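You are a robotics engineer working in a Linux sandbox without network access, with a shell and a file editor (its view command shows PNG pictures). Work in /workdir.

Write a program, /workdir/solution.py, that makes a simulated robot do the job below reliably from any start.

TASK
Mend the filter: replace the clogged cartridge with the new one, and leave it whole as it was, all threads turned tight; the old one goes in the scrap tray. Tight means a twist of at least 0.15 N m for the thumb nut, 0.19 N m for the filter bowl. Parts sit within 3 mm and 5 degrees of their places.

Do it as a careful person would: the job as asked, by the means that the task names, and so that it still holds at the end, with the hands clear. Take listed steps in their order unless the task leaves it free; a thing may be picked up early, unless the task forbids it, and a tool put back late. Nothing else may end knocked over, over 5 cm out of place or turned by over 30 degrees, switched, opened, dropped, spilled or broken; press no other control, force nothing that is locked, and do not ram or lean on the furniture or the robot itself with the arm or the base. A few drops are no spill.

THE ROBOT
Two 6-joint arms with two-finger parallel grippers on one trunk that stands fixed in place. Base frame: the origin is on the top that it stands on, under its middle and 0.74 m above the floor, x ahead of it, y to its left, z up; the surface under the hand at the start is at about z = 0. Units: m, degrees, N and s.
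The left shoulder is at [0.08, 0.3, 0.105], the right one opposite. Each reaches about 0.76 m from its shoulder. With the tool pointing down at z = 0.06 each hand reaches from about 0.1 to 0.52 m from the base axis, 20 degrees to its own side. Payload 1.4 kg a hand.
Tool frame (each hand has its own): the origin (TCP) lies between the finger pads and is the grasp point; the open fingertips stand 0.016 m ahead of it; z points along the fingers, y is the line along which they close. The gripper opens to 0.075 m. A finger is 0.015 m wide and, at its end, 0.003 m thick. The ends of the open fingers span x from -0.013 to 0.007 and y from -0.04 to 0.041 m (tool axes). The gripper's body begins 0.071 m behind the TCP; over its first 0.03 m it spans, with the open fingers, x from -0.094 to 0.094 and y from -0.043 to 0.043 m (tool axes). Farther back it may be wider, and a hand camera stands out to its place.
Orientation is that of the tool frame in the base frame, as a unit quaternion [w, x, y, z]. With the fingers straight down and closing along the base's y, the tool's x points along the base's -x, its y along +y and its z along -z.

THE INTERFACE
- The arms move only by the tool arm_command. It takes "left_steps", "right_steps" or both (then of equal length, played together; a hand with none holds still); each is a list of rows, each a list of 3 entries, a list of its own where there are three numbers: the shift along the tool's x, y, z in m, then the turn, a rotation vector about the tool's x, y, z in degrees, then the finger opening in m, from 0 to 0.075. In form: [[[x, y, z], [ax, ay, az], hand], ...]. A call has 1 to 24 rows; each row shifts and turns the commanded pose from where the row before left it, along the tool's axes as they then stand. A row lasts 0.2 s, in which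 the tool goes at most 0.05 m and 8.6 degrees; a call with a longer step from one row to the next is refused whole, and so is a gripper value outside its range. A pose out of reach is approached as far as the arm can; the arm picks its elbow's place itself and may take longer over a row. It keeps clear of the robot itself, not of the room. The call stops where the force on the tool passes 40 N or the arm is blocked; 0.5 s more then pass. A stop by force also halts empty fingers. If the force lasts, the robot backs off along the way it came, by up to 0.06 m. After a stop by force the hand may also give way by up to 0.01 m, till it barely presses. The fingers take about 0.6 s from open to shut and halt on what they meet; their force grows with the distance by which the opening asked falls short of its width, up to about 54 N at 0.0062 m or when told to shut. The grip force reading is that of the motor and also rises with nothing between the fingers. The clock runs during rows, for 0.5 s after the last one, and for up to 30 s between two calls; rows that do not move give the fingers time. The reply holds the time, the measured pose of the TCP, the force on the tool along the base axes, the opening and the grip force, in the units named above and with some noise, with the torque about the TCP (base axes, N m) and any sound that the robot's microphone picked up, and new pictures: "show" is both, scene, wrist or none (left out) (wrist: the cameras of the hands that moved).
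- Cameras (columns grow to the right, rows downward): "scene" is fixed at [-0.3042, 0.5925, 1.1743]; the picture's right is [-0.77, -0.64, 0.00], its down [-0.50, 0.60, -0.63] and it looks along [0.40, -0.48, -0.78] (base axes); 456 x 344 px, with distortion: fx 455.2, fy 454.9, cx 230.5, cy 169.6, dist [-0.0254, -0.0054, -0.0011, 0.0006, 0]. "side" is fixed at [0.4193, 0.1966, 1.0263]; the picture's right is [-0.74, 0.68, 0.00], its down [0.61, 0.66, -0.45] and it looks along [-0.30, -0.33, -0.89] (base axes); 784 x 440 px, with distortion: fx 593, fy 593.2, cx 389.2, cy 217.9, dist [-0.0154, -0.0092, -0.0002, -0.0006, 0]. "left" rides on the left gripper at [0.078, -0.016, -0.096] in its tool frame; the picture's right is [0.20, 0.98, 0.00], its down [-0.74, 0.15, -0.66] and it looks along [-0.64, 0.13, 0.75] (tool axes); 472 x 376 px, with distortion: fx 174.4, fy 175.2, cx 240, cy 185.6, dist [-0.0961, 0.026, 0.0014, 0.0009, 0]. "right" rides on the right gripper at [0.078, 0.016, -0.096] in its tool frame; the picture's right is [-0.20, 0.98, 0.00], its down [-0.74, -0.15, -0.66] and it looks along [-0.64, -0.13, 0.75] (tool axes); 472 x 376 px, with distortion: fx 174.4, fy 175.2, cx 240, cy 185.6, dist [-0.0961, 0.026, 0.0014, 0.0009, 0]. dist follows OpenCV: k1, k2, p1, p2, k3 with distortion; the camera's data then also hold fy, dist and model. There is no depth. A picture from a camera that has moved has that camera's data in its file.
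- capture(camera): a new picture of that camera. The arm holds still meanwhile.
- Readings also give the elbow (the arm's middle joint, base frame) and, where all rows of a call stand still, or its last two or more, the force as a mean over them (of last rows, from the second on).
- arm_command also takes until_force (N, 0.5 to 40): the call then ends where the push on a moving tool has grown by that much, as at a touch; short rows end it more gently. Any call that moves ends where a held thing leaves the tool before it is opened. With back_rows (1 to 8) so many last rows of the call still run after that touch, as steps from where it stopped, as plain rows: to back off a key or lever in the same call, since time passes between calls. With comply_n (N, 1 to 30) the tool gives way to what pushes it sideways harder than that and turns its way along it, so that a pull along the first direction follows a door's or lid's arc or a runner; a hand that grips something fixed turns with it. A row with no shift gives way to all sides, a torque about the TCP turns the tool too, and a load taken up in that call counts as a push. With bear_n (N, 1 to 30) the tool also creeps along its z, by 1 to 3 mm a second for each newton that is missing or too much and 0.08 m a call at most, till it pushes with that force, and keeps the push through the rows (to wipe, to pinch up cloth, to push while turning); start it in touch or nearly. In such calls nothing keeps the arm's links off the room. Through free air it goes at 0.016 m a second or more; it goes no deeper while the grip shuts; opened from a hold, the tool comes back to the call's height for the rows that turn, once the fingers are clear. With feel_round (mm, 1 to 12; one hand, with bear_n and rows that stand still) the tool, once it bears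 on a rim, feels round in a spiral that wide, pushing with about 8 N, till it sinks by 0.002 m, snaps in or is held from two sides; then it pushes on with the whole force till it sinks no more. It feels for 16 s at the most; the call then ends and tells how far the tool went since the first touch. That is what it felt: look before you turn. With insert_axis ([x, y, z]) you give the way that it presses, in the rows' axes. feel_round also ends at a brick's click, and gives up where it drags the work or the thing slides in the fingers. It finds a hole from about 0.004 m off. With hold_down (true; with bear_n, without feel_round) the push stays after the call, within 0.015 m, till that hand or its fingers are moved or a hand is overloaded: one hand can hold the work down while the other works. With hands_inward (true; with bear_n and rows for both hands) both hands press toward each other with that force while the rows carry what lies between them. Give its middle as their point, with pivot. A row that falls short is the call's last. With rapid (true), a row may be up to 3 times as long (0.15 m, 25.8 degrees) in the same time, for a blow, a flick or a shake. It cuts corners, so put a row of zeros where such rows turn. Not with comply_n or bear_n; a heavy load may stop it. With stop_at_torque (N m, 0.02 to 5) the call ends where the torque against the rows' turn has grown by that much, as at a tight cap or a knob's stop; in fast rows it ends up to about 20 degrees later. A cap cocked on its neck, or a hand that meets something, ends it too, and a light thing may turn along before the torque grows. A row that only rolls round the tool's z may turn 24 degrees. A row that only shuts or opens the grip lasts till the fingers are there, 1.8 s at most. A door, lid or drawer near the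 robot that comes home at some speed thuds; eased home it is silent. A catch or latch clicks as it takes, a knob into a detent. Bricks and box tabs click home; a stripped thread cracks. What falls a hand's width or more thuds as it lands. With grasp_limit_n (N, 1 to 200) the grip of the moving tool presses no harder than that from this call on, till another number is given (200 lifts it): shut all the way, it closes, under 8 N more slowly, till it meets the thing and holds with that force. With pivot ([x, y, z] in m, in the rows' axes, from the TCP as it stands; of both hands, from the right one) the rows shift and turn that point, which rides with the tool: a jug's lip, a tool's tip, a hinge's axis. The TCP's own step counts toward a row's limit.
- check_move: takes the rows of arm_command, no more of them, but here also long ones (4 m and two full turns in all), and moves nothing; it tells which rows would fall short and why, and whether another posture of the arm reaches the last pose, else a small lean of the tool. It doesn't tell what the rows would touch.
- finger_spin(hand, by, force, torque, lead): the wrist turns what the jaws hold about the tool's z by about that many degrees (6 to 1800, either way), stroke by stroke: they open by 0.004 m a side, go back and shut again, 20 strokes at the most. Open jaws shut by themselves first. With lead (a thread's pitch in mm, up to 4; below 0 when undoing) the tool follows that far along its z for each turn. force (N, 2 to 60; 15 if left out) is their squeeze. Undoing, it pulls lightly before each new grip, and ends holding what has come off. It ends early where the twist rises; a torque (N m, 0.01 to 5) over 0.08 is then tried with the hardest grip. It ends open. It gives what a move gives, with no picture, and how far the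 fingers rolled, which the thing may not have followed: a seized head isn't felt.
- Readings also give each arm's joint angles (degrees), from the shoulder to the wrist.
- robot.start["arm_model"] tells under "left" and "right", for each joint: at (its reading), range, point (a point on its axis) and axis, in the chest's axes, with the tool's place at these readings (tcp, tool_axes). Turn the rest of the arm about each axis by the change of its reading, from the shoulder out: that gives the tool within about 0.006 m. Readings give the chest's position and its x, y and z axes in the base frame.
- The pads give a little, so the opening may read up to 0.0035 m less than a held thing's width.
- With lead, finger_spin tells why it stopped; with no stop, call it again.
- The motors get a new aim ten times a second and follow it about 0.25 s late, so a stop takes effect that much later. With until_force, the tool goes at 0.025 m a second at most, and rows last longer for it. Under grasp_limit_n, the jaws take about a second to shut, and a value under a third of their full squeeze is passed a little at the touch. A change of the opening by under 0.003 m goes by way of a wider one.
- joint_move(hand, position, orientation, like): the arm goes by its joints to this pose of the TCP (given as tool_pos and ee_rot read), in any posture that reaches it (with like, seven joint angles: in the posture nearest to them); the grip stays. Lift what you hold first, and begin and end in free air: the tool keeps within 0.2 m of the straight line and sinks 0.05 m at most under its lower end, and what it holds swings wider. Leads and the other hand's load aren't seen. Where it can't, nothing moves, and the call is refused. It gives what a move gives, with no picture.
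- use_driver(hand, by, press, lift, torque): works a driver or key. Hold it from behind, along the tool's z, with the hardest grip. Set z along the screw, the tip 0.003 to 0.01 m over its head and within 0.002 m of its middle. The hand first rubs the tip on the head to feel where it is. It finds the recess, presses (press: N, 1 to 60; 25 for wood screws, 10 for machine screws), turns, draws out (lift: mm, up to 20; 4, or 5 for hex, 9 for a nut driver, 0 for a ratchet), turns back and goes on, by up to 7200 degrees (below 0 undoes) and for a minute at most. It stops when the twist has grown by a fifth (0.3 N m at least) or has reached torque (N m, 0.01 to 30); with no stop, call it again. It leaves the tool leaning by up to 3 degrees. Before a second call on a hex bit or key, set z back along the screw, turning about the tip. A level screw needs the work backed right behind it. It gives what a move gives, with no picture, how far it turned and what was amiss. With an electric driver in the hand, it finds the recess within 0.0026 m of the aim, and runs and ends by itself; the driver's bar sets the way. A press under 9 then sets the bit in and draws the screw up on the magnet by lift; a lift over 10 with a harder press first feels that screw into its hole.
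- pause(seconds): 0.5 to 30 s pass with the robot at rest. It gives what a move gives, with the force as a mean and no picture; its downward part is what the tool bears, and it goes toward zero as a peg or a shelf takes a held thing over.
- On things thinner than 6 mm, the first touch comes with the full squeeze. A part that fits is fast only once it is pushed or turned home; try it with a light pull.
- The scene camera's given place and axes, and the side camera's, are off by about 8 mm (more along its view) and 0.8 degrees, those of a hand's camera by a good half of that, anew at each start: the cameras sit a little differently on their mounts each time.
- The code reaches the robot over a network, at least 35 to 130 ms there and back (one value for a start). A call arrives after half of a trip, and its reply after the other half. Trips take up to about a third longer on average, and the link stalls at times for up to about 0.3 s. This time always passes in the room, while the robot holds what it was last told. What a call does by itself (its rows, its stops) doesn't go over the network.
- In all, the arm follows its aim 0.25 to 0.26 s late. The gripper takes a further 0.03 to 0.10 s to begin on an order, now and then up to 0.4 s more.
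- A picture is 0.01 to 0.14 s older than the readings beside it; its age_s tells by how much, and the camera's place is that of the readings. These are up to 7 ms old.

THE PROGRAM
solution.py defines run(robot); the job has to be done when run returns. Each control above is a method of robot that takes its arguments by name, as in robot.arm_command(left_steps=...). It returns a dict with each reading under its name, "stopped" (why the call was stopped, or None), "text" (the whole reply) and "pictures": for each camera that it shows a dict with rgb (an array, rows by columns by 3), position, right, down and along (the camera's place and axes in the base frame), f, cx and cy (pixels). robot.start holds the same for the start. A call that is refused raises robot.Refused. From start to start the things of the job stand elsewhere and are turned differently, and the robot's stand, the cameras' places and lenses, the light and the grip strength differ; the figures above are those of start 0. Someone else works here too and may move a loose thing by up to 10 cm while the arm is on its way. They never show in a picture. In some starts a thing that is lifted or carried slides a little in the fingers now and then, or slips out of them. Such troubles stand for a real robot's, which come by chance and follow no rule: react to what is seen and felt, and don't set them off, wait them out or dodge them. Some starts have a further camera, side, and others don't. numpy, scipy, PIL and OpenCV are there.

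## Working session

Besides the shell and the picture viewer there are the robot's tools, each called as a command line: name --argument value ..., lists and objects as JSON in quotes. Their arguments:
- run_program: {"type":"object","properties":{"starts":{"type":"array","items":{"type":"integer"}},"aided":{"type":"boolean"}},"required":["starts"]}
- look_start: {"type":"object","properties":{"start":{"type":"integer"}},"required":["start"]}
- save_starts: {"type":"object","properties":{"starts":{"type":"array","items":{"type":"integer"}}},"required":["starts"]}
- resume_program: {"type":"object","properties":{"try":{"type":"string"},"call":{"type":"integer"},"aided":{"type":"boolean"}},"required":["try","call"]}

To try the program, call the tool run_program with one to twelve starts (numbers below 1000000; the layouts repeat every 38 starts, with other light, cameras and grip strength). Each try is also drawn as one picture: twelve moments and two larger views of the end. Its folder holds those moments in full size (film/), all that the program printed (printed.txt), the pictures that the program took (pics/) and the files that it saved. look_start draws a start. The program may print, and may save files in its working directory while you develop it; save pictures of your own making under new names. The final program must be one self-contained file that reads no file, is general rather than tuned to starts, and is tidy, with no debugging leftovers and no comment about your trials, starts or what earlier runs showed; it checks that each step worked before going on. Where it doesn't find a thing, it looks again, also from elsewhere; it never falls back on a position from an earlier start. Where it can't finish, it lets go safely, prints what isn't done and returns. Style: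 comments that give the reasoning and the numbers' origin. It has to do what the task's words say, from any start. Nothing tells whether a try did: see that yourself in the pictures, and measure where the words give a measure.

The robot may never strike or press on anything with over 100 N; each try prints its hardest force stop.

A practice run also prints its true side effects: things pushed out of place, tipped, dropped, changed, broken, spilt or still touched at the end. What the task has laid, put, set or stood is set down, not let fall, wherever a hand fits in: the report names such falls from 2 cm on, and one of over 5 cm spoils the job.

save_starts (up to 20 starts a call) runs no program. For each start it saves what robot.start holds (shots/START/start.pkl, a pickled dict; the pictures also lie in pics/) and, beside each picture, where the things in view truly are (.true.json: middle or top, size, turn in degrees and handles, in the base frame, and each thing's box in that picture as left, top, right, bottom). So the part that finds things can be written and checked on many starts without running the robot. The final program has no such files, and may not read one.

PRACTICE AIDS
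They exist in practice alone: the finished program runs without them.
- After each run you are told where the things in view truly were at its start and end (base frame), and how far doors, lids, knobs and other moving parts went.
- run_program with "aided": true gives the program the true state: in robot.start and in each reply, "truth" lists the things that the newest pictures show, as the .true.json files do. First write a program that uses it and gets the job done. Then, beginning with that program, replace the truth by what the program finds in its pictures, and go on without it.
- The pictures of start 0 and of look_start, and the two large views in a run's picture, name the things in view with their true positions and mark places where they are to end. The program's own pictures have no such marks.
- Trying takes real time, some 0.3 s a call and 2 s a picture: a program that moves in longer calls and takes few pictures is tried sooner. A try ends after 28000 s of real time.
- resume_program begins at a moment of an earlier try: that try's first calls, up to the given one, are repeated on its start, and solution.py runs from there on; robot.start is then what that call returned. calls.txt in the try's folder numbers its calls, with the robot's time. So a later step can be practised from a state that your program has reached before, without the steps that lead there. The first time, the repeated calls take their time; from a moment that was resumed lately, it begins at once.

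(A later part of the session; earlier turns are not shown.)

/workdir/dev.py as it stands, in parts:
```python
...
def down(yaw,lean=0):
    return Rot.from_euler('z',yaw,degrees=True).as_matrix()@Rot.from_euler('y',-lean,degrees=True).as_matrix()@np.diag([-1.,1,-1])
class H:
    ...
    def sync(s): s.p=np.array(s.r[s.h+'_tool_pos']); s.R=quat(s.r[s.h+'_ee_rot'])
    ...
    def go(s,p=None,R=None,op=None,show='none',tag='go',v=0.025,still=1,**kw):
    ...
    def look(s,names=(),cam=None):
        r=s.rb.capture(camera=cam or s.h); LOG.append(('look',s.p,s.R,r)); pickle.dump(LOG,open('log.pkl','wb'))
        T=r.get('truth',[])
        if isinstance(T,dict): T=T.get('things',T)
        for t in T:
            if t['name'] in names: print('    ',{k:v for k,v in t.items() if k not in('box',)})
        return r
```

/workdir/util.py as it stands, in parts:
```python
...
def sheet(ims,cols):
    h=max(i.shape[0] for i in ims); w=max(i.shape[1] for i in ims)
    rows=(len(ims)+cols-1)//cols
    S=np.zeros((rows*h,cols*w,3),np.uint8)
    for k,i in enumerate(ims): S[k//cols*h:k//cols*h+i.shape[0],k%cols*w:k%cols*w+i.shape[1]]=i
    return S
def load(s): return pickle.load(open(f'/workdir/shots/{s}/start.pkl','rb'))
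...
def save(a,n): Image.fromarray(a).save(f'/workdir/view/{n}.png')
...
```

```bash
cd /workdir; cut -c1-200 runs/006_start0/printed.txt | head -40
```

```text
go t 11.0 p [0.2713, -0.0955, 0.0963] err [-0.7  2.5  1.3] [ 0.5 -0.  -0.8] q7 -34.4 F [-0.2, 0.5, 1.1] T [-0.01, -0.16, -0.07] op 0.0521 31.9  
     {'name': 'filter bowl', 'centre': [0.27, -0.1, 0.084], 'size': [0.055, 0.055, 0.084], 'yaw': -50.0, 'tilt': 0, 'foot_top_z': [0.042, 0.126]}
go t 13.5 p [0.2729, -0.0948, 0.0974] err [0.9 3.2 2.4] [ 0.7  0.1 -0.2] q7 -81.7 F [2.1, 2.9, 2.2] T [-0.16, 0.08, -0.05] op 0.0517 31.3  
     {'name': 'filter bowl', 'centre': [0.27, -0.1, 0.085], 'size': [0.055, 0.055, 0.084], 'yaw': 1.0, 'tilt': 0, 'foot_top_z': [0.043, 0.127]}
go t 15.3 p [0.2728, -0.0948, 0.0972] err [0.8 3.2 2.2] [ 0.7  0.1 -0.2] q7 -81.6 F [0.9, 1.2, 1.2] T [0.03, -0.01, -0.03] op 0.0718 0.0  
go t 18.5 p [0.2718, -0.0979, 0.0949] err [-0.2  0.1 -0.1] [-0.1 -0.   0.5] q7 -0.7 F [-1.4, -0.8, -1.6] T [0.05, -0.05, 0.04] op 0.0718 0.1  
go t 21.9 p [0.272, -0.0966, 0.094] err [ 0.   1.4 -1. ] [-0.2  0.1  0.6] q7 80.8 F [1.3, 0.3, 0.4] T [0.03, 0.05, 0.02] op 0.0718 0.0  
go t 24.1 p [0.272, -0.0974, 0.0943] err [ 0.   0.6 -0.7] [-0.  -0.1  0.3] q7 81.0 F [-1.3, -0.1, 0.5] T [0.03, -0.04, 0.04] op 0.0517 32.0  
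go t 27.4 p [0.2721, -0.0957, 0.0952] err [ 0.1  2.3 -0.5] [ 0.3 -0.4 -1.2] q7 1.1 F [-4.5, 0.6, -0.1] T [-0.51, -0.56, -0.08] op 0.0517 31.5  
go t 30.8 p [0.2716, -0.0932, 0.0976] err [-0.4  4.8  1.2] [ 1.1  0.4 -0.2] q7 -81.5 F [1.5, 3.3, 1.5] T [-0.09, 0.01, -0.07] op 0.0517 32.1  
     {'name': 'filter bowl', 'centre': [0.27, -0.1, 0.086], 'size': [0.055, 0.055, 0.084], 'yaw': -179.0, 'tilt': 0, 'foot_top_z': [0.044, 0.128]}
go t 32.7 p [0.2714, -0.0946, 0.097] err [-0.6  3.4  0.6] [ 0.7  0.2 -0.2] q7 -81.6 F [0.6, 0.1, 0.7] T [0.09, 0.04, 0.0] op 0.0718 0.1  
go t 35.9 p [0.2717, -0.098, 0.0977] err [-0.3  0.   1.3] [0.2 0.2 0.4] q7 -0.7 F [-3.2, -2.4, -1.5] T [0.02, -0.04, 0.07] op 0.0718 0.2  
go t 39.4 p [0.2724, -0.0978, 0.0972] err [0.4 0.2 0.8] [0.2 0.2 0.5] q7 80.5 F [4.7, 4.4, 1.6] T [-0.04, 0.08, 0.07] op 0.0718 0.0  
go t 41.6 p [0.2722, -0.0975, 0.0974] err [0.2 0.5 1. ] [0.  0.1 0.4] q7 80.8 F [-0.5, 0.5, -0.1] T [0.04, -0.1, 0.03] op 0.0517 25.8  
go t 45.0 p [0.2729, -0.0947, 0.0981] err [0.9 3.3 1. ] [ 0.3 -0.7 -1.2] q7 1.1 F [1.1, 2.7, -0.4] T [-0.26, -0.14, -0.12] op 0.0517 32.2  
go t 48.4 p [0.2717, -0.0932, 0.1006] err [-0.3  4.8  2.8] [ 0.9  0.5 -0.3] q7 -81.5 F [-1.1, 1.5, 1.1] T [0.04, -0.17, -0.07] op 0.0517 32.5  
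     {'name': 'filter bowl', 'centre': [0.27, -0.1, 0.087], 'size': [0.055, 0.055, 0.084], 'yaw': 2.0, 'tilt': 0, 'foot_top_z': [0.045, 0.129]}
go t 50.1 p [0.2709, -0.0959, 0.0995] err [-1.1  2.1  1.7] [ 0.4  0.3 -0.2] q7 -81.6 F [1.0, 1.3, 0.5] T [0.04, 0.01, -0.02] op 0.0718 0.0  
go t 53.4 p [0.272, -0.0974, 0.1004] err [0.  0.6 2.6] [ 0.3 -0.1  0.2] q7 -0.5 F [-2.3, -0.7, -1.1] T [0.03, 0.0, 0.04] op 0.0718 0.0  
go t 56.8 p [0.2719, -0.0978, 0.0998] err [-0.1  0.2  2. ] [-0.   0.3  0.3] q7 80.8 F [-3.4, -0.6, -2.1] T [0.05, -0.04, 0.0] op 0.0718 0.0  
go t 59.0 p [0.2719, -0.0971, 0.0999] err [-0.1  0.9  2.1] [0.  0.1 0.2] q7 81.0 F [0.5, 0.5, -0.1] T [-0.01, 0.0, 0.04] op 0.0517 25.8  
go t 62.2 p [0.2723, -0.0957, 0.1007] err [0.3 2.3 2.2] [ 0.1 -0.5 -0.6] q7 0.6 F [-2.4, 0.4, -0.1] T [-0.42, -0.33, -0.12] op 0.0517 31.2  
go t 65.7 p [0.2714, -0.0938, 0.103] err [-0.6  4.2  3.8] [ 0.9  0.5 -0.3] q7 -81.4 F [-4.6, -2.9, -1.4] T [0.04, -0.22, -0.13] op 0.0517 31.8  
     {'name': 'filter bowl', 'centre': [0.27, -0.1, 0.088], 'size': [0.055, 0.055, 0.084], 'yaw': -178.0, 'tilt': 0, 'foot_top_z': [0.046, 0.13]}
go t 67.4 p [0.2718, -0.0934, 0.1031] err [-0.2  4.6  3.9] [ 1.1  0.4 -0.2] q7 -81.6 F [0.6, 0.3, 0.8] T [0.09, 0.02, -0.04] op 0.0714 0.1  
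go t 70.6 p [0.2718, -0.098, 0.1024] err [-0.2  0.   3.2] [ 0.  -0.1  0.4] q7 -0.7 F [-1.1, -0.9, -0.3] T [0.0, 0.02, 0.03] op 0.0714 0.0  
go t 74.1 p [0.2708, -0.0978, 0.1015] err [-1.2  0.2  2.3] [-0.   0.3  0.6] q7 80.7 F [-2.5, 0.2, -2.5] T [-0.01, -0.07, 0.04] op 0.0714 0.0  
go t 76.3 p [0.2718, -0.0973, 0.1015] err [-0.2  0.7  2.3] [0.  0.1 0.2] q7 81.0 F [-0.5, 1.0, 0.2] T [0.03, -0.07, -0.01] op 0.0517 25.8  
go t 79.5 p [0.2718, -0.096, 0.1023] err [-0.2  2.   2.4] [-0.1 -0.3 -0.9] q7 0.9 F [-3.4, 0.2, 0.3] T [-0.33, -0.55, -0.09] op 0.0517 31.5  
go t 82.9 p [0.2723, -0.094, 0.1049] err [0.3 4.  4.3] [ 0.8  0.4 -0.7] q7 -81.1 F [1.1, 3.3, 1.2] T [0.02, -0.2, -0.12] op 0.0517 32.2  
     {'name': 'filter bowl', 'centre': [0.27, -0.1, 0.089], 'size': [0.055, 0.055, 0.084], 'yaw': 3.0, 'tilt': 0, 'foot_top_z': [0.047, 0.131]}
go t 84.7 p [0.2724, -0.0961, 0.1042] err [0.4 1.9 3.6] [ 0.3  0.  -0.2] q7 -81.6 F [1.0, 2.3, -0.7] T [0.03, -0.01, -0.01] op 0.0714 0.1  
go t 87.9 p [0.2716, -0.0981, 0.1049] err [-0.4 -0.1  4.3] [ 0.3 -0.   0.4] q7 -0.8 F [-1.7, -0.4, -0.6] T [0.01, 0.01, 0.06] op 0.0714 0.1  
go t 91.3 p [0.2719, -0.0976, 0.1049] err [-0.1  0.4  4.3] [-0.1  0.2  0.6] q7 80.5 F [0.1, 1.4, 1.1] T [-0.02, -0.01, -0.02] op 0.0714 0.1  
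go t 93.6 p [0.2725, -0.0979, 0.1043] err [0.5 0.1 3.7] [ 0.1 -0.   0.4] q7 80.8 F [-0.7, -0.1, -1.0] T [-0.05, -0.08, 0.0] op 0.0517 32.1  
go t 96.8 p [0.2727, -0.0953, 0.1053] err [0.7 2.7 4. ] [ 0.  -0.6 -0.9] q7 0.9 F [-1.3, 0.5, 0.1] T [-0.4, -0.15, -0.1] op 0.0513 31.8  
go t 100.2 p [0.2718, -0.093, 0.1078] err [-0.2  5.   5.8] [ 1.1  0.4 -0.2] q7 -81.6 F [1.1, 2.8, 0.9] T [-0.22, 0.1, -0.12] op 0.0517 31.6  
     {'name': 'filter bowl', 'centre': [0.27, -0.1, 0.09], 'size': [0.055, 0.055, 0.084], 'yaw': -176.0, 'tilt': 0, 'foot_top_z': [0.048, 0.132]}
go t 101.9 p [0.2713, -0.094, 0.1077] err [-0.7  4.   5.7] [ 0.8  0.5 -0.2] q7 -81.6 F [0.3, -0.1, 0.1] T [0.03, 0.05, 0.01] op 0.0714 0.0  
```

```bash
cd /workdir; tail -3 runs/006_start0/calls.txt; cat > solution.py <<'E'
import sys; sys.path.insert(0,'/workdir')
from dev import *
def run(robot):
    a=H(robot,'right')
    a.op=0; a.p=np.array([0.272,-0.098,0.110]); a.R=down(134)
    a.go(p=a.p+[0,0,0.02],show='wrist')
    a.look(['filter bowl'])
    a.go(p=[0.272,-0.098,0.176])
    a.look(['filter bowl'])
    a.go(p=[0.22,-0.2,0.176],R=down(90))
    a.look(['filter bowl'])
    a.go(p=[0.2,-0.22,0.07],R=down(44))
    a.look(['filter bowl'])
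    a.go(p=[0.2,-0.22,0.045],until_force=4,v=0.003)
    a.look(['filter bowl'])
    a.sync()
    a.go(op=0.075,still=3)
    a.look(['filter bowl'])
    a.go(p=[0.2,-0.22,0.13])
    a.look(['filter bowl'])
    a.go(p=[0.272,-0.098,0.15],show='wrist')
    a.go(p=[0.272,-0.098,0.115],show='wrist',op=0.05)
    a.go(R=down(-46))
    for i in range(7):
        a.go(op=0,still=3)
        a.look(['thumb nut'])
        a.go(p=a.p+[0,0,0.0002],R=down(44),still=0); a.go(p=a.p+[0,0,0.0002],R=down(134))
        a.look(['thumb nut'])
        a.go(op=0.045,still=3)
        a.go(R=down(44),still=0); a.go(R=down(-46))
E
```

```text
48 114.0 s arm_command
49 117.5 s arm_command
50 117.6 s capture
```

resume_program --try "006_start0" --call 50 --aided true

```text
start 0: the program ran to its end; ended at 260 s after 73 calls; force stops 0; side effects: none; picture: runs/007_start0/film.png
truly, at the start (base frame, m): cartridge middle [0.235, -0.317, 0.022], turned 94.0 degrees; thumb nut middle [0.27, -0.1, 0.103], turned -90.0 degrees; filter bowl middle [0.27, -0.1, 0.084], turned -90.0 degrees; clogged cartridge middle [0.27, -0.1, 0.074], turned -90.0 degrees; scrap top [0.159, 0.061, 0.004], turned -125.0 degrees; leaflet middle [0.499, -0.218, 0.133], turned -90.0 degrees; dust mask middle [0.65, 0.4, 0.032], turned -70.0 degrees; scrap tray middle [0.159, 0.061, 0.018], turned -125.0 degrees
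truly, at the end (base frame, m): cartridge middle [0.235, -0.317, 0.022], turned 94.0 degrees; thumb nut middle [0.27, -0.1, 0.106], turned 89.0 degrees; filter bowl middle [0.197, -0.222, 0.042], turned -86.0 degrees; clogged cartridge middle [0.27, -0.1, 0.074], turned -90.0 degrees; scrap top [0.159, 0.061, 0.004], turned -125.0 degrees; scrap tray middle [0.159, 0.061, 0.018], turned -125.0 degrees; leaflet middle [0.499, -0.218, 0.133], turned -90.0 degrees; dust mask middle [0.65, 0.4, 0.032], turned -70.0 degrees
.1  0.2] q7 -0.7 F [-0.1, 0.7, -0.2] T [0.0, -0.03, 0.04] op 0.0452 0.0  
go t 224.8 p [0.2726, -0.0979, 0.1133] err [ 0.6  0.1 -3.7] [-0.   0.3  0.2] q7 80.7 F [1.4, 0.0, 0.1] T [-0.03, 0.01, 0.01] op 0.0452 0.0  
go t 227.1 p [0.2726, -0.098, 0.1129] err [ 0.6  0.  -4.1] [ 0.2 -0.1 -0.1] q7 81.0 F [-0.2, 0.2, -0.1] T [0.1, -0.1, 0.0] op 0.0255 25.8  
     {'name': 'thumb nut', 'centre': [0.27, -0.1, 0.105], 'size': [0.027, 0.027, 0.014], 'yaw': 88.0, 'tilt': 0, 'foot_top_z': [0.098, 0.112]}
go t 230.5 p [0.2728, -0.0954, 0.1137] err [ 0.8  2.6 -3.5] [ 1.  -0.2 -1.5] q7 0.9 F [-2.6, 0.5, -0.9] T [-0.31, -0.39, -0.07] op 0.0258 26.0  
go t 233.9 p [0.2715, -0.0931, 0.1159] err [-0.5  4.9 -1.5] [ 1.4  0.3 -0.2] q7 -81.6 F [-2.4, 3.7, 3.0] T [0.08, -0.22, -0.07] op 0.0255 26.2  
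     {'name': 'thumb nut', 'centre': [0.27, -0.1, 0.106], 'size': [0.027, 0.027, 0.014], 'yaw': -91.0, 'tilt': 0, 'foot_top_z': [0.099, 0.113]}
go t 235.7 p [0.2721, -0.0955, 0.1152] err [ 0.1  2.5 -2.2] [ 0.8 -0.1 -0.1] q7 -81.6 F [0.1, 1.4, 0.3] T [0.03, 0.0, 0.0] op 0.0445 0.0  
go t 238.9 p [0.2715, -0.0979, 0.1142] err [-0.5  0.1 -3.2] [-0.1  0.1  0. ] q7 -0.2 F [-4.1, -3.1, -2.4] T [0.08, -0.04, 0.05] op 0.0445 0.0  
go t 242.3 p [0.2735, -0.0982, 0.1132] err [ 1.5 -0.2 -4.2] [-0.1  0.2  0.2] q7 80.7 F [1.9, 0.8, 0.1] T [-0.04, 0.02, 0.01] op 0.0445 0.0  
go t 244.6 p [0.2731, -0.0986, 0.113] err [ 1.1 -0.6 -4.4] [-0.1  0.2 -0.1] q7 80.9 F [-0.6, -0.1, -0.2] T [0.09, -0.09, -0.01] op 0.0255 25.8  
     {'name': 'thumb nut', 'centre': [0.27, -0.1, 0.106], 'size': [0.027, 0.027, 0.014], 'yaw': -91.0, 'tilt': 0, 'foot_top_z': [0.099, 0.113]}
go t 248.1 p [0.2733, -0.0941, 0.1139] err [ 1.3  3.9 -3.7] [ 0.8 -0.4 -1.2] q7 0.9 F [-1.7, 0.2, 0.6] T [-0.2, -0.06, -0.13] op 0.0255 25.5  
go t 251.5 p [0.271, -0.0922, 0.1165] err [-1.   5.8 -1.3] [ 1.7  0.3 -0.3] q7 -81.4 F [-0.4, 1.8, 3.4] T [0.05, -0.09, 0.0] op 0.0255 25.5  
     {'name': 'thumb nut', 'centre': [0.27, -0.1, 0.106], 'size': [0.027, 0.027, 0.014], 'yaw': 89.0, 'tilt': 0, 'foot_top_z': [0.099, 0.113]}
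go t 253.3 p [0.271, -0.0952, 0.1151] err [-1.   2.8 -2.7] [ 1.1  0.4 -0.4] q7 -81.5 F [-0.1, 0.3, 0.3] T [0.05, 0.01, -0.01] op 0.0445 0.2  
go t 256.5 p [0.2713, -0.0977, 0.1133] err [-0.7  0.3 -4.5] [-0.1 -0.   0. ] q7 -0.1 F [-4.9, -4.7, -2.6] T [0.05, -0.04, 0.08] op 0.0445 0.0  
go t 259.9 p [0.2726, -0.098, 0.113] err [ 0.6  0.  -4.8] [-0.2  0.2  0.2] q7 80.9 F [-0.5, -1.4, 0.1] T [-0.01, 0.04, 0.06] op 0.0445 0.1
```

```bash
cd /workdir; cut -c1-170 runs/007_start0/printed.txt | head -24; grep 'thumb nut' runs/007_start0/printed.txt | cut -c28-140; python3 - <<'E'
from util import *
L=pickle.load(open('runs/007_start0/log.pkl','rb'))
P=[l[3]['pictures']['right']['rgb'] for l in L if l[3].get('pictures')]
save(sheet([cv2.resize(p[20:290,86:386],None,fx=1.5,fy=1.5,interpolation=cv2.INTER_CUBIC) for p in P[1:13]],4),'w')
E
```

```text
go t 118.6 p [0.2715, -0.0965, 0.127] err [-0.5  1.5 -3. ] [ 0.1  0.9 -0.2] q7 -81.8 F [-0.3, -0.5, -1.1] T [0.05, -0.05, 0.01] op 0.0513 31.7  
     {'name': 'filter bowl', 'centre': [0.27, -0.104, 0.107], 'size': [0.055, 0.055, 0.084], 'yaw': 4.0, 'tilt': 3, 'foot_top_z': [0.063, 0.151]}
go t 120.0 p [0.2714, -0.0972, 0.1757] err [-0.6  0.8 -0.3] [ 0.6  0.5 -0.2] q7 -81.9 F [-0.3, -2.6, -2.1] T [0.06, 0.02, 0.0] op 0.0513 32.1  
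     {'name': 'filter bowl', 'centre': [0.269, -0.104, 0.156], 'size': [0.055, 0.055, 0.084], 'yaw': 4.0, 'tilt': 3, 'foot_top_z': [0.112, 0.2]}
go t 122.3 p [0.2219, -0.1983, 0.1744] err [ 1.9  1.7 -1.6] [ 0.2 -0.1  0.2] q7 -48.3 F [-0.9, 1.2, -0.8] T [-0.01, -0.04, 0.02] op 0.0513 31.7  
     {'name': 'filter bowl', 'centre': [0.218, -0.202, 0.156], 'size': [0.055, 0.055, 0.084], 'yaw': -39.0, 'tilt': 2, 'foot_top_z': [0.113, 0.199]}
go t 124.6 p [0.2004, -0.2191, 0.0729] err [0.4 0.9 2.9] [ 0.  -0.1  0.4] q7 -11.3 F [2.1, 0.8, 1.1] T [-0.05, 0.02, 0.01] op 0.0513 31.3  
     {'name': 'filter bowl', 'centre': [0.197, -0.222, 0.055], 'size': [0.055, 0.055, 0.084], 'yaw': -85.0, 'tilt': 1, 'foot_top_z': [0.013, 0.098]}
go t 126.6 p [0.2001, -0.2193, 0.06] err [ 0.1  0.7 15. ] [0.  0.  0.2] q7 -11.2 F [-0.2, -0.4, 0.1] T [0.0, -0.01, 0.07] op 0.0513 32.6 stopped in row 6 (right hand): th
     {'name': 'filter bowl', 'centre': [0.197, -0.223, 0.042], 'size': [0.055, 0.055, 0.084], 'yaw': -86.0, 'tilt': 1, 'foot_top_z': [0.0, 0.085]}
go t 128.4 p [0.2002, -0.2194, 0.0599] err [ 0.1 -0.1 -0.1] [0. 0. 0.] q7 -11.3 F [-0.2, 0.7, -0.1] T [-0.01, -0.04, 0.01] op 0.0749 0.0  
     {'name': 'filter bowl', 'centre': [0.197, -0.222, 0.042], 'size': [0.055, 0.055, 0.084], 'yaw': -86.0, 'tilt': 0, 'foot_top_z': [0.0, 0.084]}
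go t 129.9 p [0.1996, -0.2208, 0.1278] err [-0.4 -0.8 -2.2] [-0.   0.1  0. ] q7 -11.5 F [-0.2, -0.2, -0.6] T [0.02, -0.03, 0.01] op 0.0749 0.0  
     {'name': 'filter bowl', 'centre': [0.197, -0.222, 0.042], 'size': [0.055, 0.055, 0.084], 'yaw': -86.0, 'tilt': 0, 'foot_top_z': [0.0, 0.084]}
go t 132.1 p [0.2733, -0.0995, 0.1483] err [ 1.3 -1.5 -1.7] [ 0.3 -0.1  0.1] q7 -0.9 F [-4.1, -5.3, -4.0] T [0.05, -0.06, 0.07] op 0.0749 0.0  
go t 133.3 p [0.2723, -0.1, 0.1143] err [ 0.3 -2.  -0.7] [-0.   0.1 -0.1] q7 -0.6 F [1.0, -0.4, -1.0] T [0.01, 0.04, 0.08] op 0.0502 0.1  
go t 136.7 p [0.2723, -0.0985, 0.113] err [ 0.3 -0.5 -2. ] [-0.1  0.2 -0.2] q7 81.0 F [2.3, 3.6, 1.8] T [-0.04, 0.09, -0.03] op 0.0502 0.0  
go t 139.2 p [0.2728, -0.0977, 0.113] err [ 0.8  0.3 -2. ] [ 0.   0.1 -0.2] q7 81.1 F [-0.9, 0.5, 1.1] T [0.2, -0.33, -0.01] op 0.0255 26.2  
     {'name': 'thumb nut', 'centre': [0.27, -0.1, 0.103], 'size': [0.027, 0.027, 0.014], 'yaw': -90.0, 'tilt': 0, 'foot_top_z': [0.096, 0.11]}
go t 142.5 p [0.2731, -0.0952, 0.1138] err [ 1.1  2.8 -1.4] [ 0.7 -0.6 -1.2] q7 0.8 F [-0.8, 1.6, 0.0] T [-0.52, -0.18, -0.06] op 0.0255 33.0  
go t 145.9 p [0.2718, -0.093, 0.116] err [-0.2  5.   0.6] [ 1.6 -0.2 -0.3] q7 -81.4 F [1.1, 3.1, 4.0] T [-0.14, 0.03, -0.01] op 0.0255 32.4  
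     {'name': 'thumb nut', 'centre': [0.27, -0.1, 0.103], 'size': [0.027, 0.027, 0.014], 'yaw': 89.0, 'tilt': 0, 'foot_top_z': [0.096, 0.11]}
go t 147.7 p [0.2717, -0.0935, 0.1158] err [-0.3  4.5  0.4] [ 1.3 -0.1 -0.3] q7 -81.4 F [-0.8, -0.2, 1.6] T [0.09, 0.03, -0.05] op 0.0452 0.1  
go t 150.9 p [0.272, -0.0992, 0.1136] err [ 0.  -1.2 -1.8] [ 0.3 -0.   0. ] q7 -0.5 F [-1.6, -1.2, -0.6] T [-0.02, -0.02, 0.03] op 0.0452 0.1  
'centre': [0.27, -0.1, 0.103], 'size': [0.027, 0.027, 0.014], 'yaw': -90.0, 'tilt': 0, 'foot_top_z': [0.096, 0.11
'centre': [0.27, -0.1, 0.103], 'size': [0.027, 0.027, 0.014], 'yaw': 89.0, 'tilt': 0, 'foot_top_z': [0.096, 0.11]
'centre': [0.27, -0.1, 0.103], 'size': [0.027, 0.027, 0.014], 'yaw': 89.0, 'tilt': 0, 'foot_top_z': [0.096, 0.11]
'centre': [0.27, -0.1, 0.104], 'size': [0.027, 0.027, 0.014], 'yaw': -91.0, 'tilt': 0, 'foot_top_z': [0.097, 0.11
'centre': [0.27, -0.1, 0.104], 'size': [0.027, 0.027, 0.014], 'yaw': -91.0, 'tilt': 0, 'foot_top_z': [0.097, 0.11
'centre': [0.27, -0.1, 0.104], 'size': [0.027, 0.027, 0.014], 'yaw': 89.0, 'tilt': 0, 'foot_top_z': [0.097, 0.111
'centre': [0.27, -0.1, 0.104], 'size': [0.027, 0.027, 0.014], 'yaw': 89.0, 'tilt': 0, 'foot_top_z': [0.097, 0.111
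'centre': [0.27, -0.1, 0.105], 'size': [0.027, 0.027, 0.014], 'yaw': -91.0, 'tilt': 0, 'foot_top_z': [0.098, 0.11
'centre': [0.27, -0.1, 0.105], 'size': [0.027, 0.027, 0.014], 'yaw': -91.0, 'tilt': 0, 'foot_top_z': [0.098, 0.11
'centre': [0.27, -0.1, 0.105], 'size': [0.027, 0.027, 0.014], 'yaw': 89.0, 'tilt': 0, 'foot_top_z': [0.098, 0.112
'centre': [0.27, -0.1, 0.105], 'size': [0.027, 0.027, 0.014], 'yaw': 88.0, 'tilt': 0, 'foot_top_z': [0.098, 0.112
'centre': [0.27, -0.1, 0.106], 'size': [0.027, 0.027, 0.014], 'yaw': -91.0, 'tilt': 0, 'foot_top_z': [0.099, 0.11
'centre': [0.27, -0.1, 0.106], 'size': [0.027, 0.027, 0.014], 'yaw': -91.0, 'tilt': 0, 'foot_top_z': [0.099, 0.11
'centre': [0.27, -0.1, 0.106], 'size': [0.027, 0.027, 0.014], 'yaw': 89.0, 'tilt': 0, 'foot_top_z': [0.099, 0.113
```

View /workdir/view/w.png

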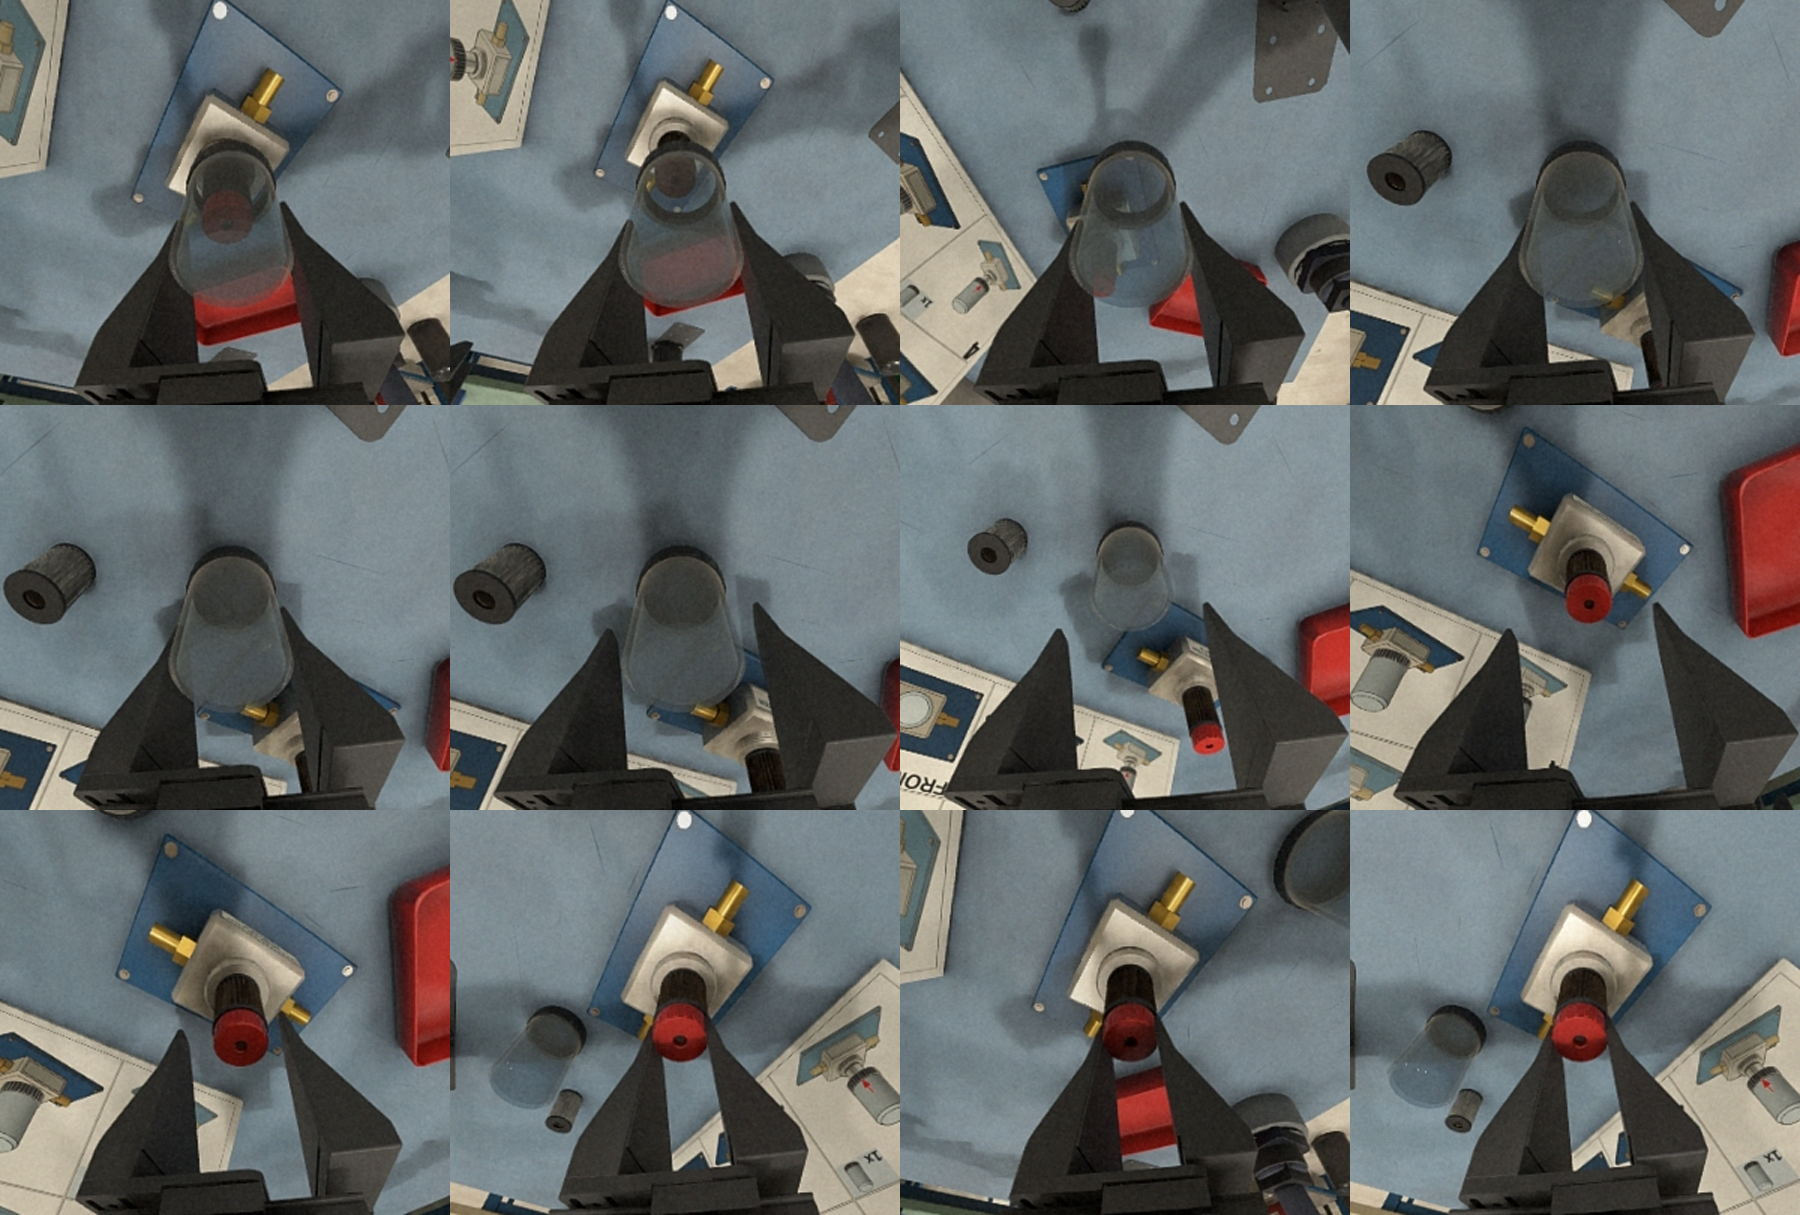

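```bash
cd /workdir; tail -1 runs/007_start0/calls.txt; cat > solution.py <<'E'
import sys; sys.path.insert(0,'/workdir')
from dev import *
def tr(r,n):
    return [t for t in r['truth'] if t['name']==n][0]
def run(robot):
    a=H(robot,'right')
    a.op=0.045; a.R=down(-46); a.p=np.array([0.272,-0.098,0.113])
    for i in range(16):
        a.go(op=0,still=3)
        a.go(p=a.p+[0,0,0.0002],R=down(44),still=0); a.go(p=a.p+[0,0,0.0002],R=down(134))
        r=a.look(['thumb nut']); t=tr(r,'thumb nut')
        if t['tilt']>0: break
        a.go(op=0.045,still=3)
        a.go(R=down(44),still=0); a.go(R=down(-46))
    a.go(p=a.p+[0,0,0.02]); a.look(['thumb nut'])
    a.go(p=[0.272,-0.098,0.15]); a.look(['thumb nut'])
    a.go(p=[0.15,-0.12,0.15],R=down(64)); a.look(['thumb nut'])
    a.go(p=[0.15,-0.12,0.03]); a.look(['thumb nut'])
    a.go(p=[0.15,-0.12,0.005],until_force=4,v=0.003); a.sync(); a.look(['thumb nut'])
    a.go(op=0.05,still=3)
    a.go(p=[0.15,-0.12,0.06]); a.look(['thumb nut'])
    a.go(p=[0.15,-0.12,0.15]); a.look(['thumb nut'])
    a.go(p=[0.272,-0.098,0.15],R=down(44));a.look()
    a.go(p=[0.272,-0.098,0.12]);a.look()
    a.go(p=[0.272,-0.098,0.085]);a.look()
    a.go(op=0,still=3,grasp_limit_n=15);a.look(['clogged cartridge'])
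    a.go(p=[0.272,-0.098,0.12],v=0.01);a.look(['clogged cartridge'])
    a.go(p=[0.272,-0.098,0.15],v=0.01);a.look(['clogged cartridge'])
    a.go(p=[0.159,0.061,0.15],R=down(74,5));a.look(['clogged cartridge'])
    a.go(p=[0.159,0.061,0.05],R=down(74));a.look(['clogged cartridge'])
    a.go(p=[0.159,0.061,0.025],until_force=4,v=0.003); a.sync(); a.look(['clogged cartridge'])
    a.go(op=0.05,still=3)
    a.go(p=[0.159,0.061,0.15],R=down(74,5));a.look(['clogged cartridge'])
    a.go(p=[0.272,-0.098,0.15],R=down(44),op=0.075);a.look()
    a.go(p=[0.272,-0.098,0.11]);a.look()
    a.go(p=[0.272,-0.098,0.08]);a.look()
    a.go(p=[0.272,-0.098,0.06]);a.look()
    a.go(R=down(-20));a.look()
    a.go(p=[0.272,-0.098,0.15],R=down(44))
E
```

```text
123 259.9 s arm_command
```

resume_program --try "007_start0" --call 123 --aided true

```text
start 0: the program ran to its end; ended at 402 s after 86 calls; force stops 0; side effects: none; picture: runs/008_start0/film.png
truly, at the start (base frame, m): cartridge middle [0.235, -0.317, 0.022], turned 94.0 degrees; thumb nut middle [0.27, -0.1, 0.103], turned -90.0 degrees; filter bowl middle [0.27, -0.1, 0.084], turned -90.0 degrees; clogged cartridge middle [0.27, -0.1, 0.074], turned -90.0 degrees; scrap top [0.159, 0.061, 0.004], turned -125.0 degrees; leaflet middle [0.499, -0.218, 0.133], turned -90.0 degrees; dust mask middle [0.65, 0.4, 0.032], turned -70.0 degrees; scrap tray middle [0.159, 0.061, 0.018], turned -125.0 degrees
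truly, at the end (base frame, m): cartridge middle [0.235, -0.317, 0.022], turned 94.0 degrees; thumb nut middle [0.149, -0.129, 0.007], turned 18.0 degrees; filter bowl middle [0.197, -0.222, 0.042], turned -86.0 degrees; clogged cartridge middle [0.16, 0.053, 0.026], turned -62.0 degrees; scrap top [0.159, 0.061, 0.004], turned -125.0 degrees; scrap tray middle [0.159, 0.061, 0.018], turned -125.0 degrees; leaflet middle [0.499, -0.218, 0.133], turned -90.0 degrees; dust mask middle [0.65, 0.4, 0.032], turned -70.0 degrees
t': 1, 'foot_top_z': [0.114, 0.158]}
go t 382.9 p [0.1588, 0.0614, 0.1488] err [-0.2  0.4 -1.2] [ 0.5  0.1 -0. ] q7 0.6 F [2.4, 2.7, 0.3] T [0.06, 0.05, 0.05] op 0.0289 11.9  
     {'name': 'clogged cartridge', 'centre': [0.16, 0.054, 0.134], 'size': [0.03, 0.03, 0.044], 'yaw': -62.0, 'tilt': 5, 'foot_top_z': [0.11, 0.157]}
go t 384.6 p [0.1585, 0.0618, 0.0506] err [-0.5  0.8  0.6] [ 0.1  0.1 -0.1] q7 0.7 F [0.0, -0.4, 0.5] T [-0.05, 0.01, -0.03] op 0.0289 12.1  
     {'name': 'clogged cartridge', 'centre': [0.16, 0.053, 0.036], 'size': [0.03, 0.03, 0.044], 'yaw': -62.0, 'tilt': 1, 'foot_top_z': [0.014, 0.058]}
go t 385.9 p [0.1588, 0.0609, 0.049] err [-0.2 -0.1 24. ] [-0.2  0.  -0.1] q7 0.7 F [-1.0, -3.9, -1.5] T [0.03, 0.0, -0.04] op 0.0289 12.0 stopped in row 2 (right hand): the force on the tool changed by as much as was asked; the commanded pose now lies on the row's line, as far along as the tool got ["stopped in row 2 (right hand): the force on the tool changed by as much as was asked; the commanded pose now lies on the row's line, as far along as the tool got"]
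     {'name': 'clogged cartridge', 'centre': [0.16, 0.053, 0.034], 'size': [0.03, 0.03, 0.044], 'yaw': -62.0, 'tilt': 1, 'foot_top_z': [0.012, 0.057]}
go t 387.6 p [0.1586, 0.0613, 0.0491] err [-0.2  0.4  0.1] [ 0.2  0.1 -0. ] q7 0.7 F [-0.6, -1.3, -0.3] T [0.01, 0.0, 0.0] op 0.0498 0.1  
go t 389.5 p [0.1601, 0.0613, 0.1505] err [1.1 0.3 0.5] [-0.  -0.   0.3] q7 0.3 F [0.0, -2.2, -2.1] T [0.08, -0.01, 0.0] op 0.0498 0.1  
     {'name': 'clogged cartridge', 'centre': [0.16, 0.053, 0.026], 'size': [0.03, 0.03, 0.044], 'yaw': -62.0, 'tilt': 0, 'foot_top_z': [0.004, 0.048]}
go t 392.1 p [0.2719, -0.0961, 0.1515] err [-0.1  1.9  1.5] [0.  0.  0.3] q7 -0.3 F [0.1, 0.0, -0.1] T [0.02, -0.03, 0.0] op 0.0749 0.1  
go t 393.4 p [0.2708, -0.097, 0.111] err [-1.2  1.   1. ] [-0.4  0.3  0.3] q7 -0.3 F [2.7, 2.8, 2.7] T [-0.04, 0.08, 0.05] op 0.0749 0.0  
go t 394.8 p [0.2716, -0.0965, 0.0845] err [-0.4  1.5  4.5] [ 0.2 -0.2  0.2] q7 -0.3 F [-1.0, 0.1, 0.6] T [-0.03, 0.04, -0.01] op 0.0749 0.1  
go t 395.9 p [0.2724, -0.0962, 0.0626] err [0.4 1.8 2.6] [ 0.2 -0.2  0.2] q7 -0.3 F [2.3, 4.2, 0.9] T [-0.1, 0.07, 0.01] op 0.0749 0.0  
go t 398.9 p [0.2727, -0.0972, 0.0601] err [0.7 0.8 0.1] [-0.2  0.2  0.5] q7 56.1 F [0.7, 0.0, 0.5] T [0.01, -0.01, 0.05] op 0.0749 0.0  
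go t 401.9 p [0.2739, -0.096, 0.1517] err [1.9 2.  1.7] [ 0.2 -0.2 -0.1] q7 -0.2 F [-1.5, -1.0, -2.3] T [0.02, -0.02, -0.01] op 0.0749 0.1
```

```bash
cd /workdir; grep -v 'op 0.04[45]' runs/008_start0/printed.txt | sed -e "s/'size': \[[^]]*\], //" | cut -c1-150 | tail -48 | head -34; grep -c 'thumb nut' runs/008_start0/printed.txt; python3 - <<'E'
from util import *
L=pickle.load(open('runs/008_start0/log.pkl','rb'))
P=[l[3]['pictures']['right']['rgb'] for l in L if l[3].get('pictures')]
print(len(P))
idx=[-23,-22,-19,-17,-15,-14,-12,-11,-10,-9,-6,-5,-4,-3,-2,-1]
save(sheet([cv2.resize(P[i][30:250,96:376],None,fx=1.65,fy=1.65,interpolation=cv2.INTER_CUBIC) for i in idx],4),'w')
E
```

```text
     {'name': 'thumb nut', 'centre': [0.27, -0.1, 0.108], 'yaw': 89.0, 'tilt': 0, 'foot_top_z': [0.101, 0.115]}
go t 331.4 p [0.2729, -0.0986, 0.1139] err [ 0.9 -0.6 -0.7] [ 0.2 -0.1 -0.2] q7 80.9 F [-0.9, -1.6, 0.0] T [0.09, -0.13, 0.0] op 0.0255 26.4  
go t 334.6 p [0.2736, -0.0949, 0.1146] err [ 1.6  3.1 -0.2] [ 1.2 -0.4 -1.4] q7 0.8 F [-3.8, -2.9, -0.6] T [-0.08, -0.22, -0.11] op 0.0255 26.8  
go t 338.1 p [0.2711, -0.0926, 0.1172] err [-0.9  5.4  2.2] [ 1.9  0.4 -0.5] q7 -81.4 F [0.7, 2.7, 3.4] T [-0.01, 0.1, -0.07] op 0.0255 26.0  
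     {'name': 'thumb nut', 'centre': [0.27, -0.1, 0.109], 'yaw': -92.0, 'tilt': 0, 'foot_top_z': [0.102, 0.116]}
go t 348.7 p [0.2725, -0.0978, 0.1136] err [ 0.5  0.2 -1.4] [ 0.1 -0.  -0.1] q7 81.1 F [0.7, 0.8, 1.6] T [-0.01, -0.03, 0.0] op 0.0255 26.1  
go t 351.9 p [0.2719, -0.0951, 0.1149] err [-0.1  2.9 -0.3] [ 1.2  0.1 -0.7] q7 0.2 F [-3.7, -1.9, 0.2] T [0.01, -0.08, -0.08] op 0.0255 26.3  
go t 355.3 p [0.2715, -0.0932, 0.1173] err [-0.5  4.8  1.9] [ 1.5  0.2 -0.7] q7 -81.2 F [-1.1, 0.8, 2.2] T [0.06, 0.0, -0.04] op 0.0255 26.2  
     {'name': 'thumb nut', 'centre': [0.27, -0.1, 0.11], 'yaw': 88.0, 'tilt': 4, 'foot_top_z': [0.101, 0.118]}
go t 356.5 p [0.2713, -0.0963, 0.1324] err [-0.7  1.7 -3. ] [ 0.5  0.4 -0.4] q7 -81.5 F [-1.7, -1.4, -0.8] T [0.04, 0.06, -0.02] op 0.0255 26.1  
     {'name': 'thumb nut', 'centre': [0.27, -0.103, 0.125], 'yaw': 88.0, 'tilt': 4, 'foot_top_z': [0.117, 0.133]}
go t 357.6 p [0.2713, -0.0964, 0.1481] err [-0.7  1.6 -1.9] [ 0.5  0.4 -0.4] q7 -81.5 F [-0.3, -0.9, -2.2] T [0.08, 0.03, 0.0] op 0.0255 26.3  
     {'name': 'thumb nut', 'centre': [0.27, -0.103, 0.14], 'yaw': 88.0, 'tilt': 4, 'foot_top_z': [0.132, 0.148]}
go t 360.8 p [0.1515, -0.1193, 0.1476] err [ 1.5  0.7 -2.4] [ 0.1  0.1 -0.2] q7 -0.5 F [-0.7, -3.4, -2.2] T [-0.03, 0.0, 0.03] op 0.0255 26.1  
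     {'name': 'thumb nut', 'centre': [0.149, -0.128, 0.141], 'yaw': 18.0, 'tilt': 2, 'foot_top_z': [0.134, 0.149]}
go t 362.7 p [0.1499, -0.1201, 0.0287] err [-0.1 -0.1 -1.3] [ 0.3  0.  -0.4] q7 -0.2 F [0.6, -0.1, 0.9] T [-0.04, 0.02, -0.04] op 0.0255 26.0  
     {'name': 'thumb nut', 'centre': [0.149, -0.129, 0.023], 'yaw': 18.0, 'tilt': 2, 'foot_top_z': [0.015, 0.03]}
go t 364.7 p [0.1502, -0.1202, 0.0185] err [ 0.2 -0.2 13.5] [ 0.1  0.1 -0.4] q7 -0.3 F [1.0, 0.8, -0.4] T [-0.01, 0.02, -0.06] op 0.0255 26.2 stopped 
     {'name': 'thumb nut', 'centre': [0.149, -0.129, 0.012], 'yaw': 18.0, 'tilt': 2, 'foot_top_z': [0.005, 0.02]}
go t 366.4 p [0.1443, -0.1172, 0.0193] err [-5.9  3.   0.8] [ 1.1  1.9 -0.1] q7 -0.1 F [-1.4, 0.4, 2.6] T [0.03, -0.06, 0.03] op 0.0502 0.0  
go t 367.6 p [0.1484, -0.1187, 0.0594] err [-1.6  1.3 -0.6] [0.1 0.9 0. ] q7 -0.3 F [-0.1, 0.1, -0.4] T [0.06, 0.02, 0.0] op 0.0505 0.1  
     {'name': 'thumb nut', 'centre': [0.149, -0.129, 0.007], 'yaw': 18.0, 'tilt': 0, 'foot_top_z': [0.0, 0.014]}
go t 369.4 p [0.1492, -0.1185, 0.1471] err [-0.8  1.5 -2.9] [0.  0.8 0.2] q7 -0.5 F [1.2, -0.3, -1.6] T [0.06, 0.09, 0.07] op 0.0505 0.2  
     {'name': 'thumb nut', 'centre': [0.149, -0.129, 0.007], 'yaw': 18.0, 'tilt': 0, 'foot_top_z': [0.0, 0.014]}
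go t 371.3 p [0.2719, -0.0992, 0.1486] err [-0.1 -1.2 -1.4] [ 0.3 -0.   0.4] q7 -0.9 F [-1.5, -0.8, -1.1] T [0.01, -0.03, 0.0] op 0.0505 0.0  
go t 372.7 p [0.2719, -0.0983, 0.1199] err [-0.1 -0.3 -0.1] [-0.   0.1  0.4] q7 -0.7 F [0.7, 1.5, 0.8] T [-0.01, 0.04, 0.02] op 0.0505 0.0  
go t 374.1 p [0.272, -0.0968, 0.0868] err [0.  1.2 1.8] [ 0.1 -0.1  0.3] q7 -0.5 F [-0.1, -0.4, 0.5] T [-0.05, 0.02, 0.01] op 0.0505 0.0  
go t 377.0 p [0.271, -0.0963, 0.0854] err [-1.   1.7  0.4] [ 0.1 -0.1  0.2] q7 -0.3 F [0.0, 0.5, 0.5] T [0.03, 0.05, 0.01] op 0.0289 12.1  
     {'name': 'clogged cartridge', 'centre': [0.27, -0.101, 0.074], 'yaw': -92.0, 'tilt': 0, 'foot_top_z': [0.052, 0.096]}
go t 378.8 p [0.2719, -0.096, 0.1172] err [-0.1  2.  -2.8] [-0.   0.1  0.2] q7 -0.4 F [-0.9, -0.7, -1.5] T [0.11, -0.04, -0.03] op 0.0289 11.6  
     {'name': 'clogged cartridge', 'centre': [0.271, -0.1, 0.106], 'yaw': -92.0, 'tilt': 1, 'foot_top_z': [0.084, 0.128]}
go t 380.3 p [0.272, -0.0965, 0.1476] err [ 0.   1.5 -2.4] [ 0.1 -0.1  0.2] q7 -0.5 F [-0.6, -0.1, -1.2] T [0.06, 0.01, -0.02] op 0.0289 11.8  
     {'name': 'clogged cartridge', 'centre': [0.271, -0.1, 0.136], 'yaw': -92.0, 'tilt': 1, 'foot_top_z': [0.114, 0.158]}
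go t 382.9 p [0.1588, 0.0614, 0.1488] err [-0.2  0.4 -1.2] [ 0.5  0.1 -0. ] q7 0.6 F [2.4, 2.7, 0.3] T [0.06, 0.05, 0.05] op 0.0289 11.9  
13
28
```

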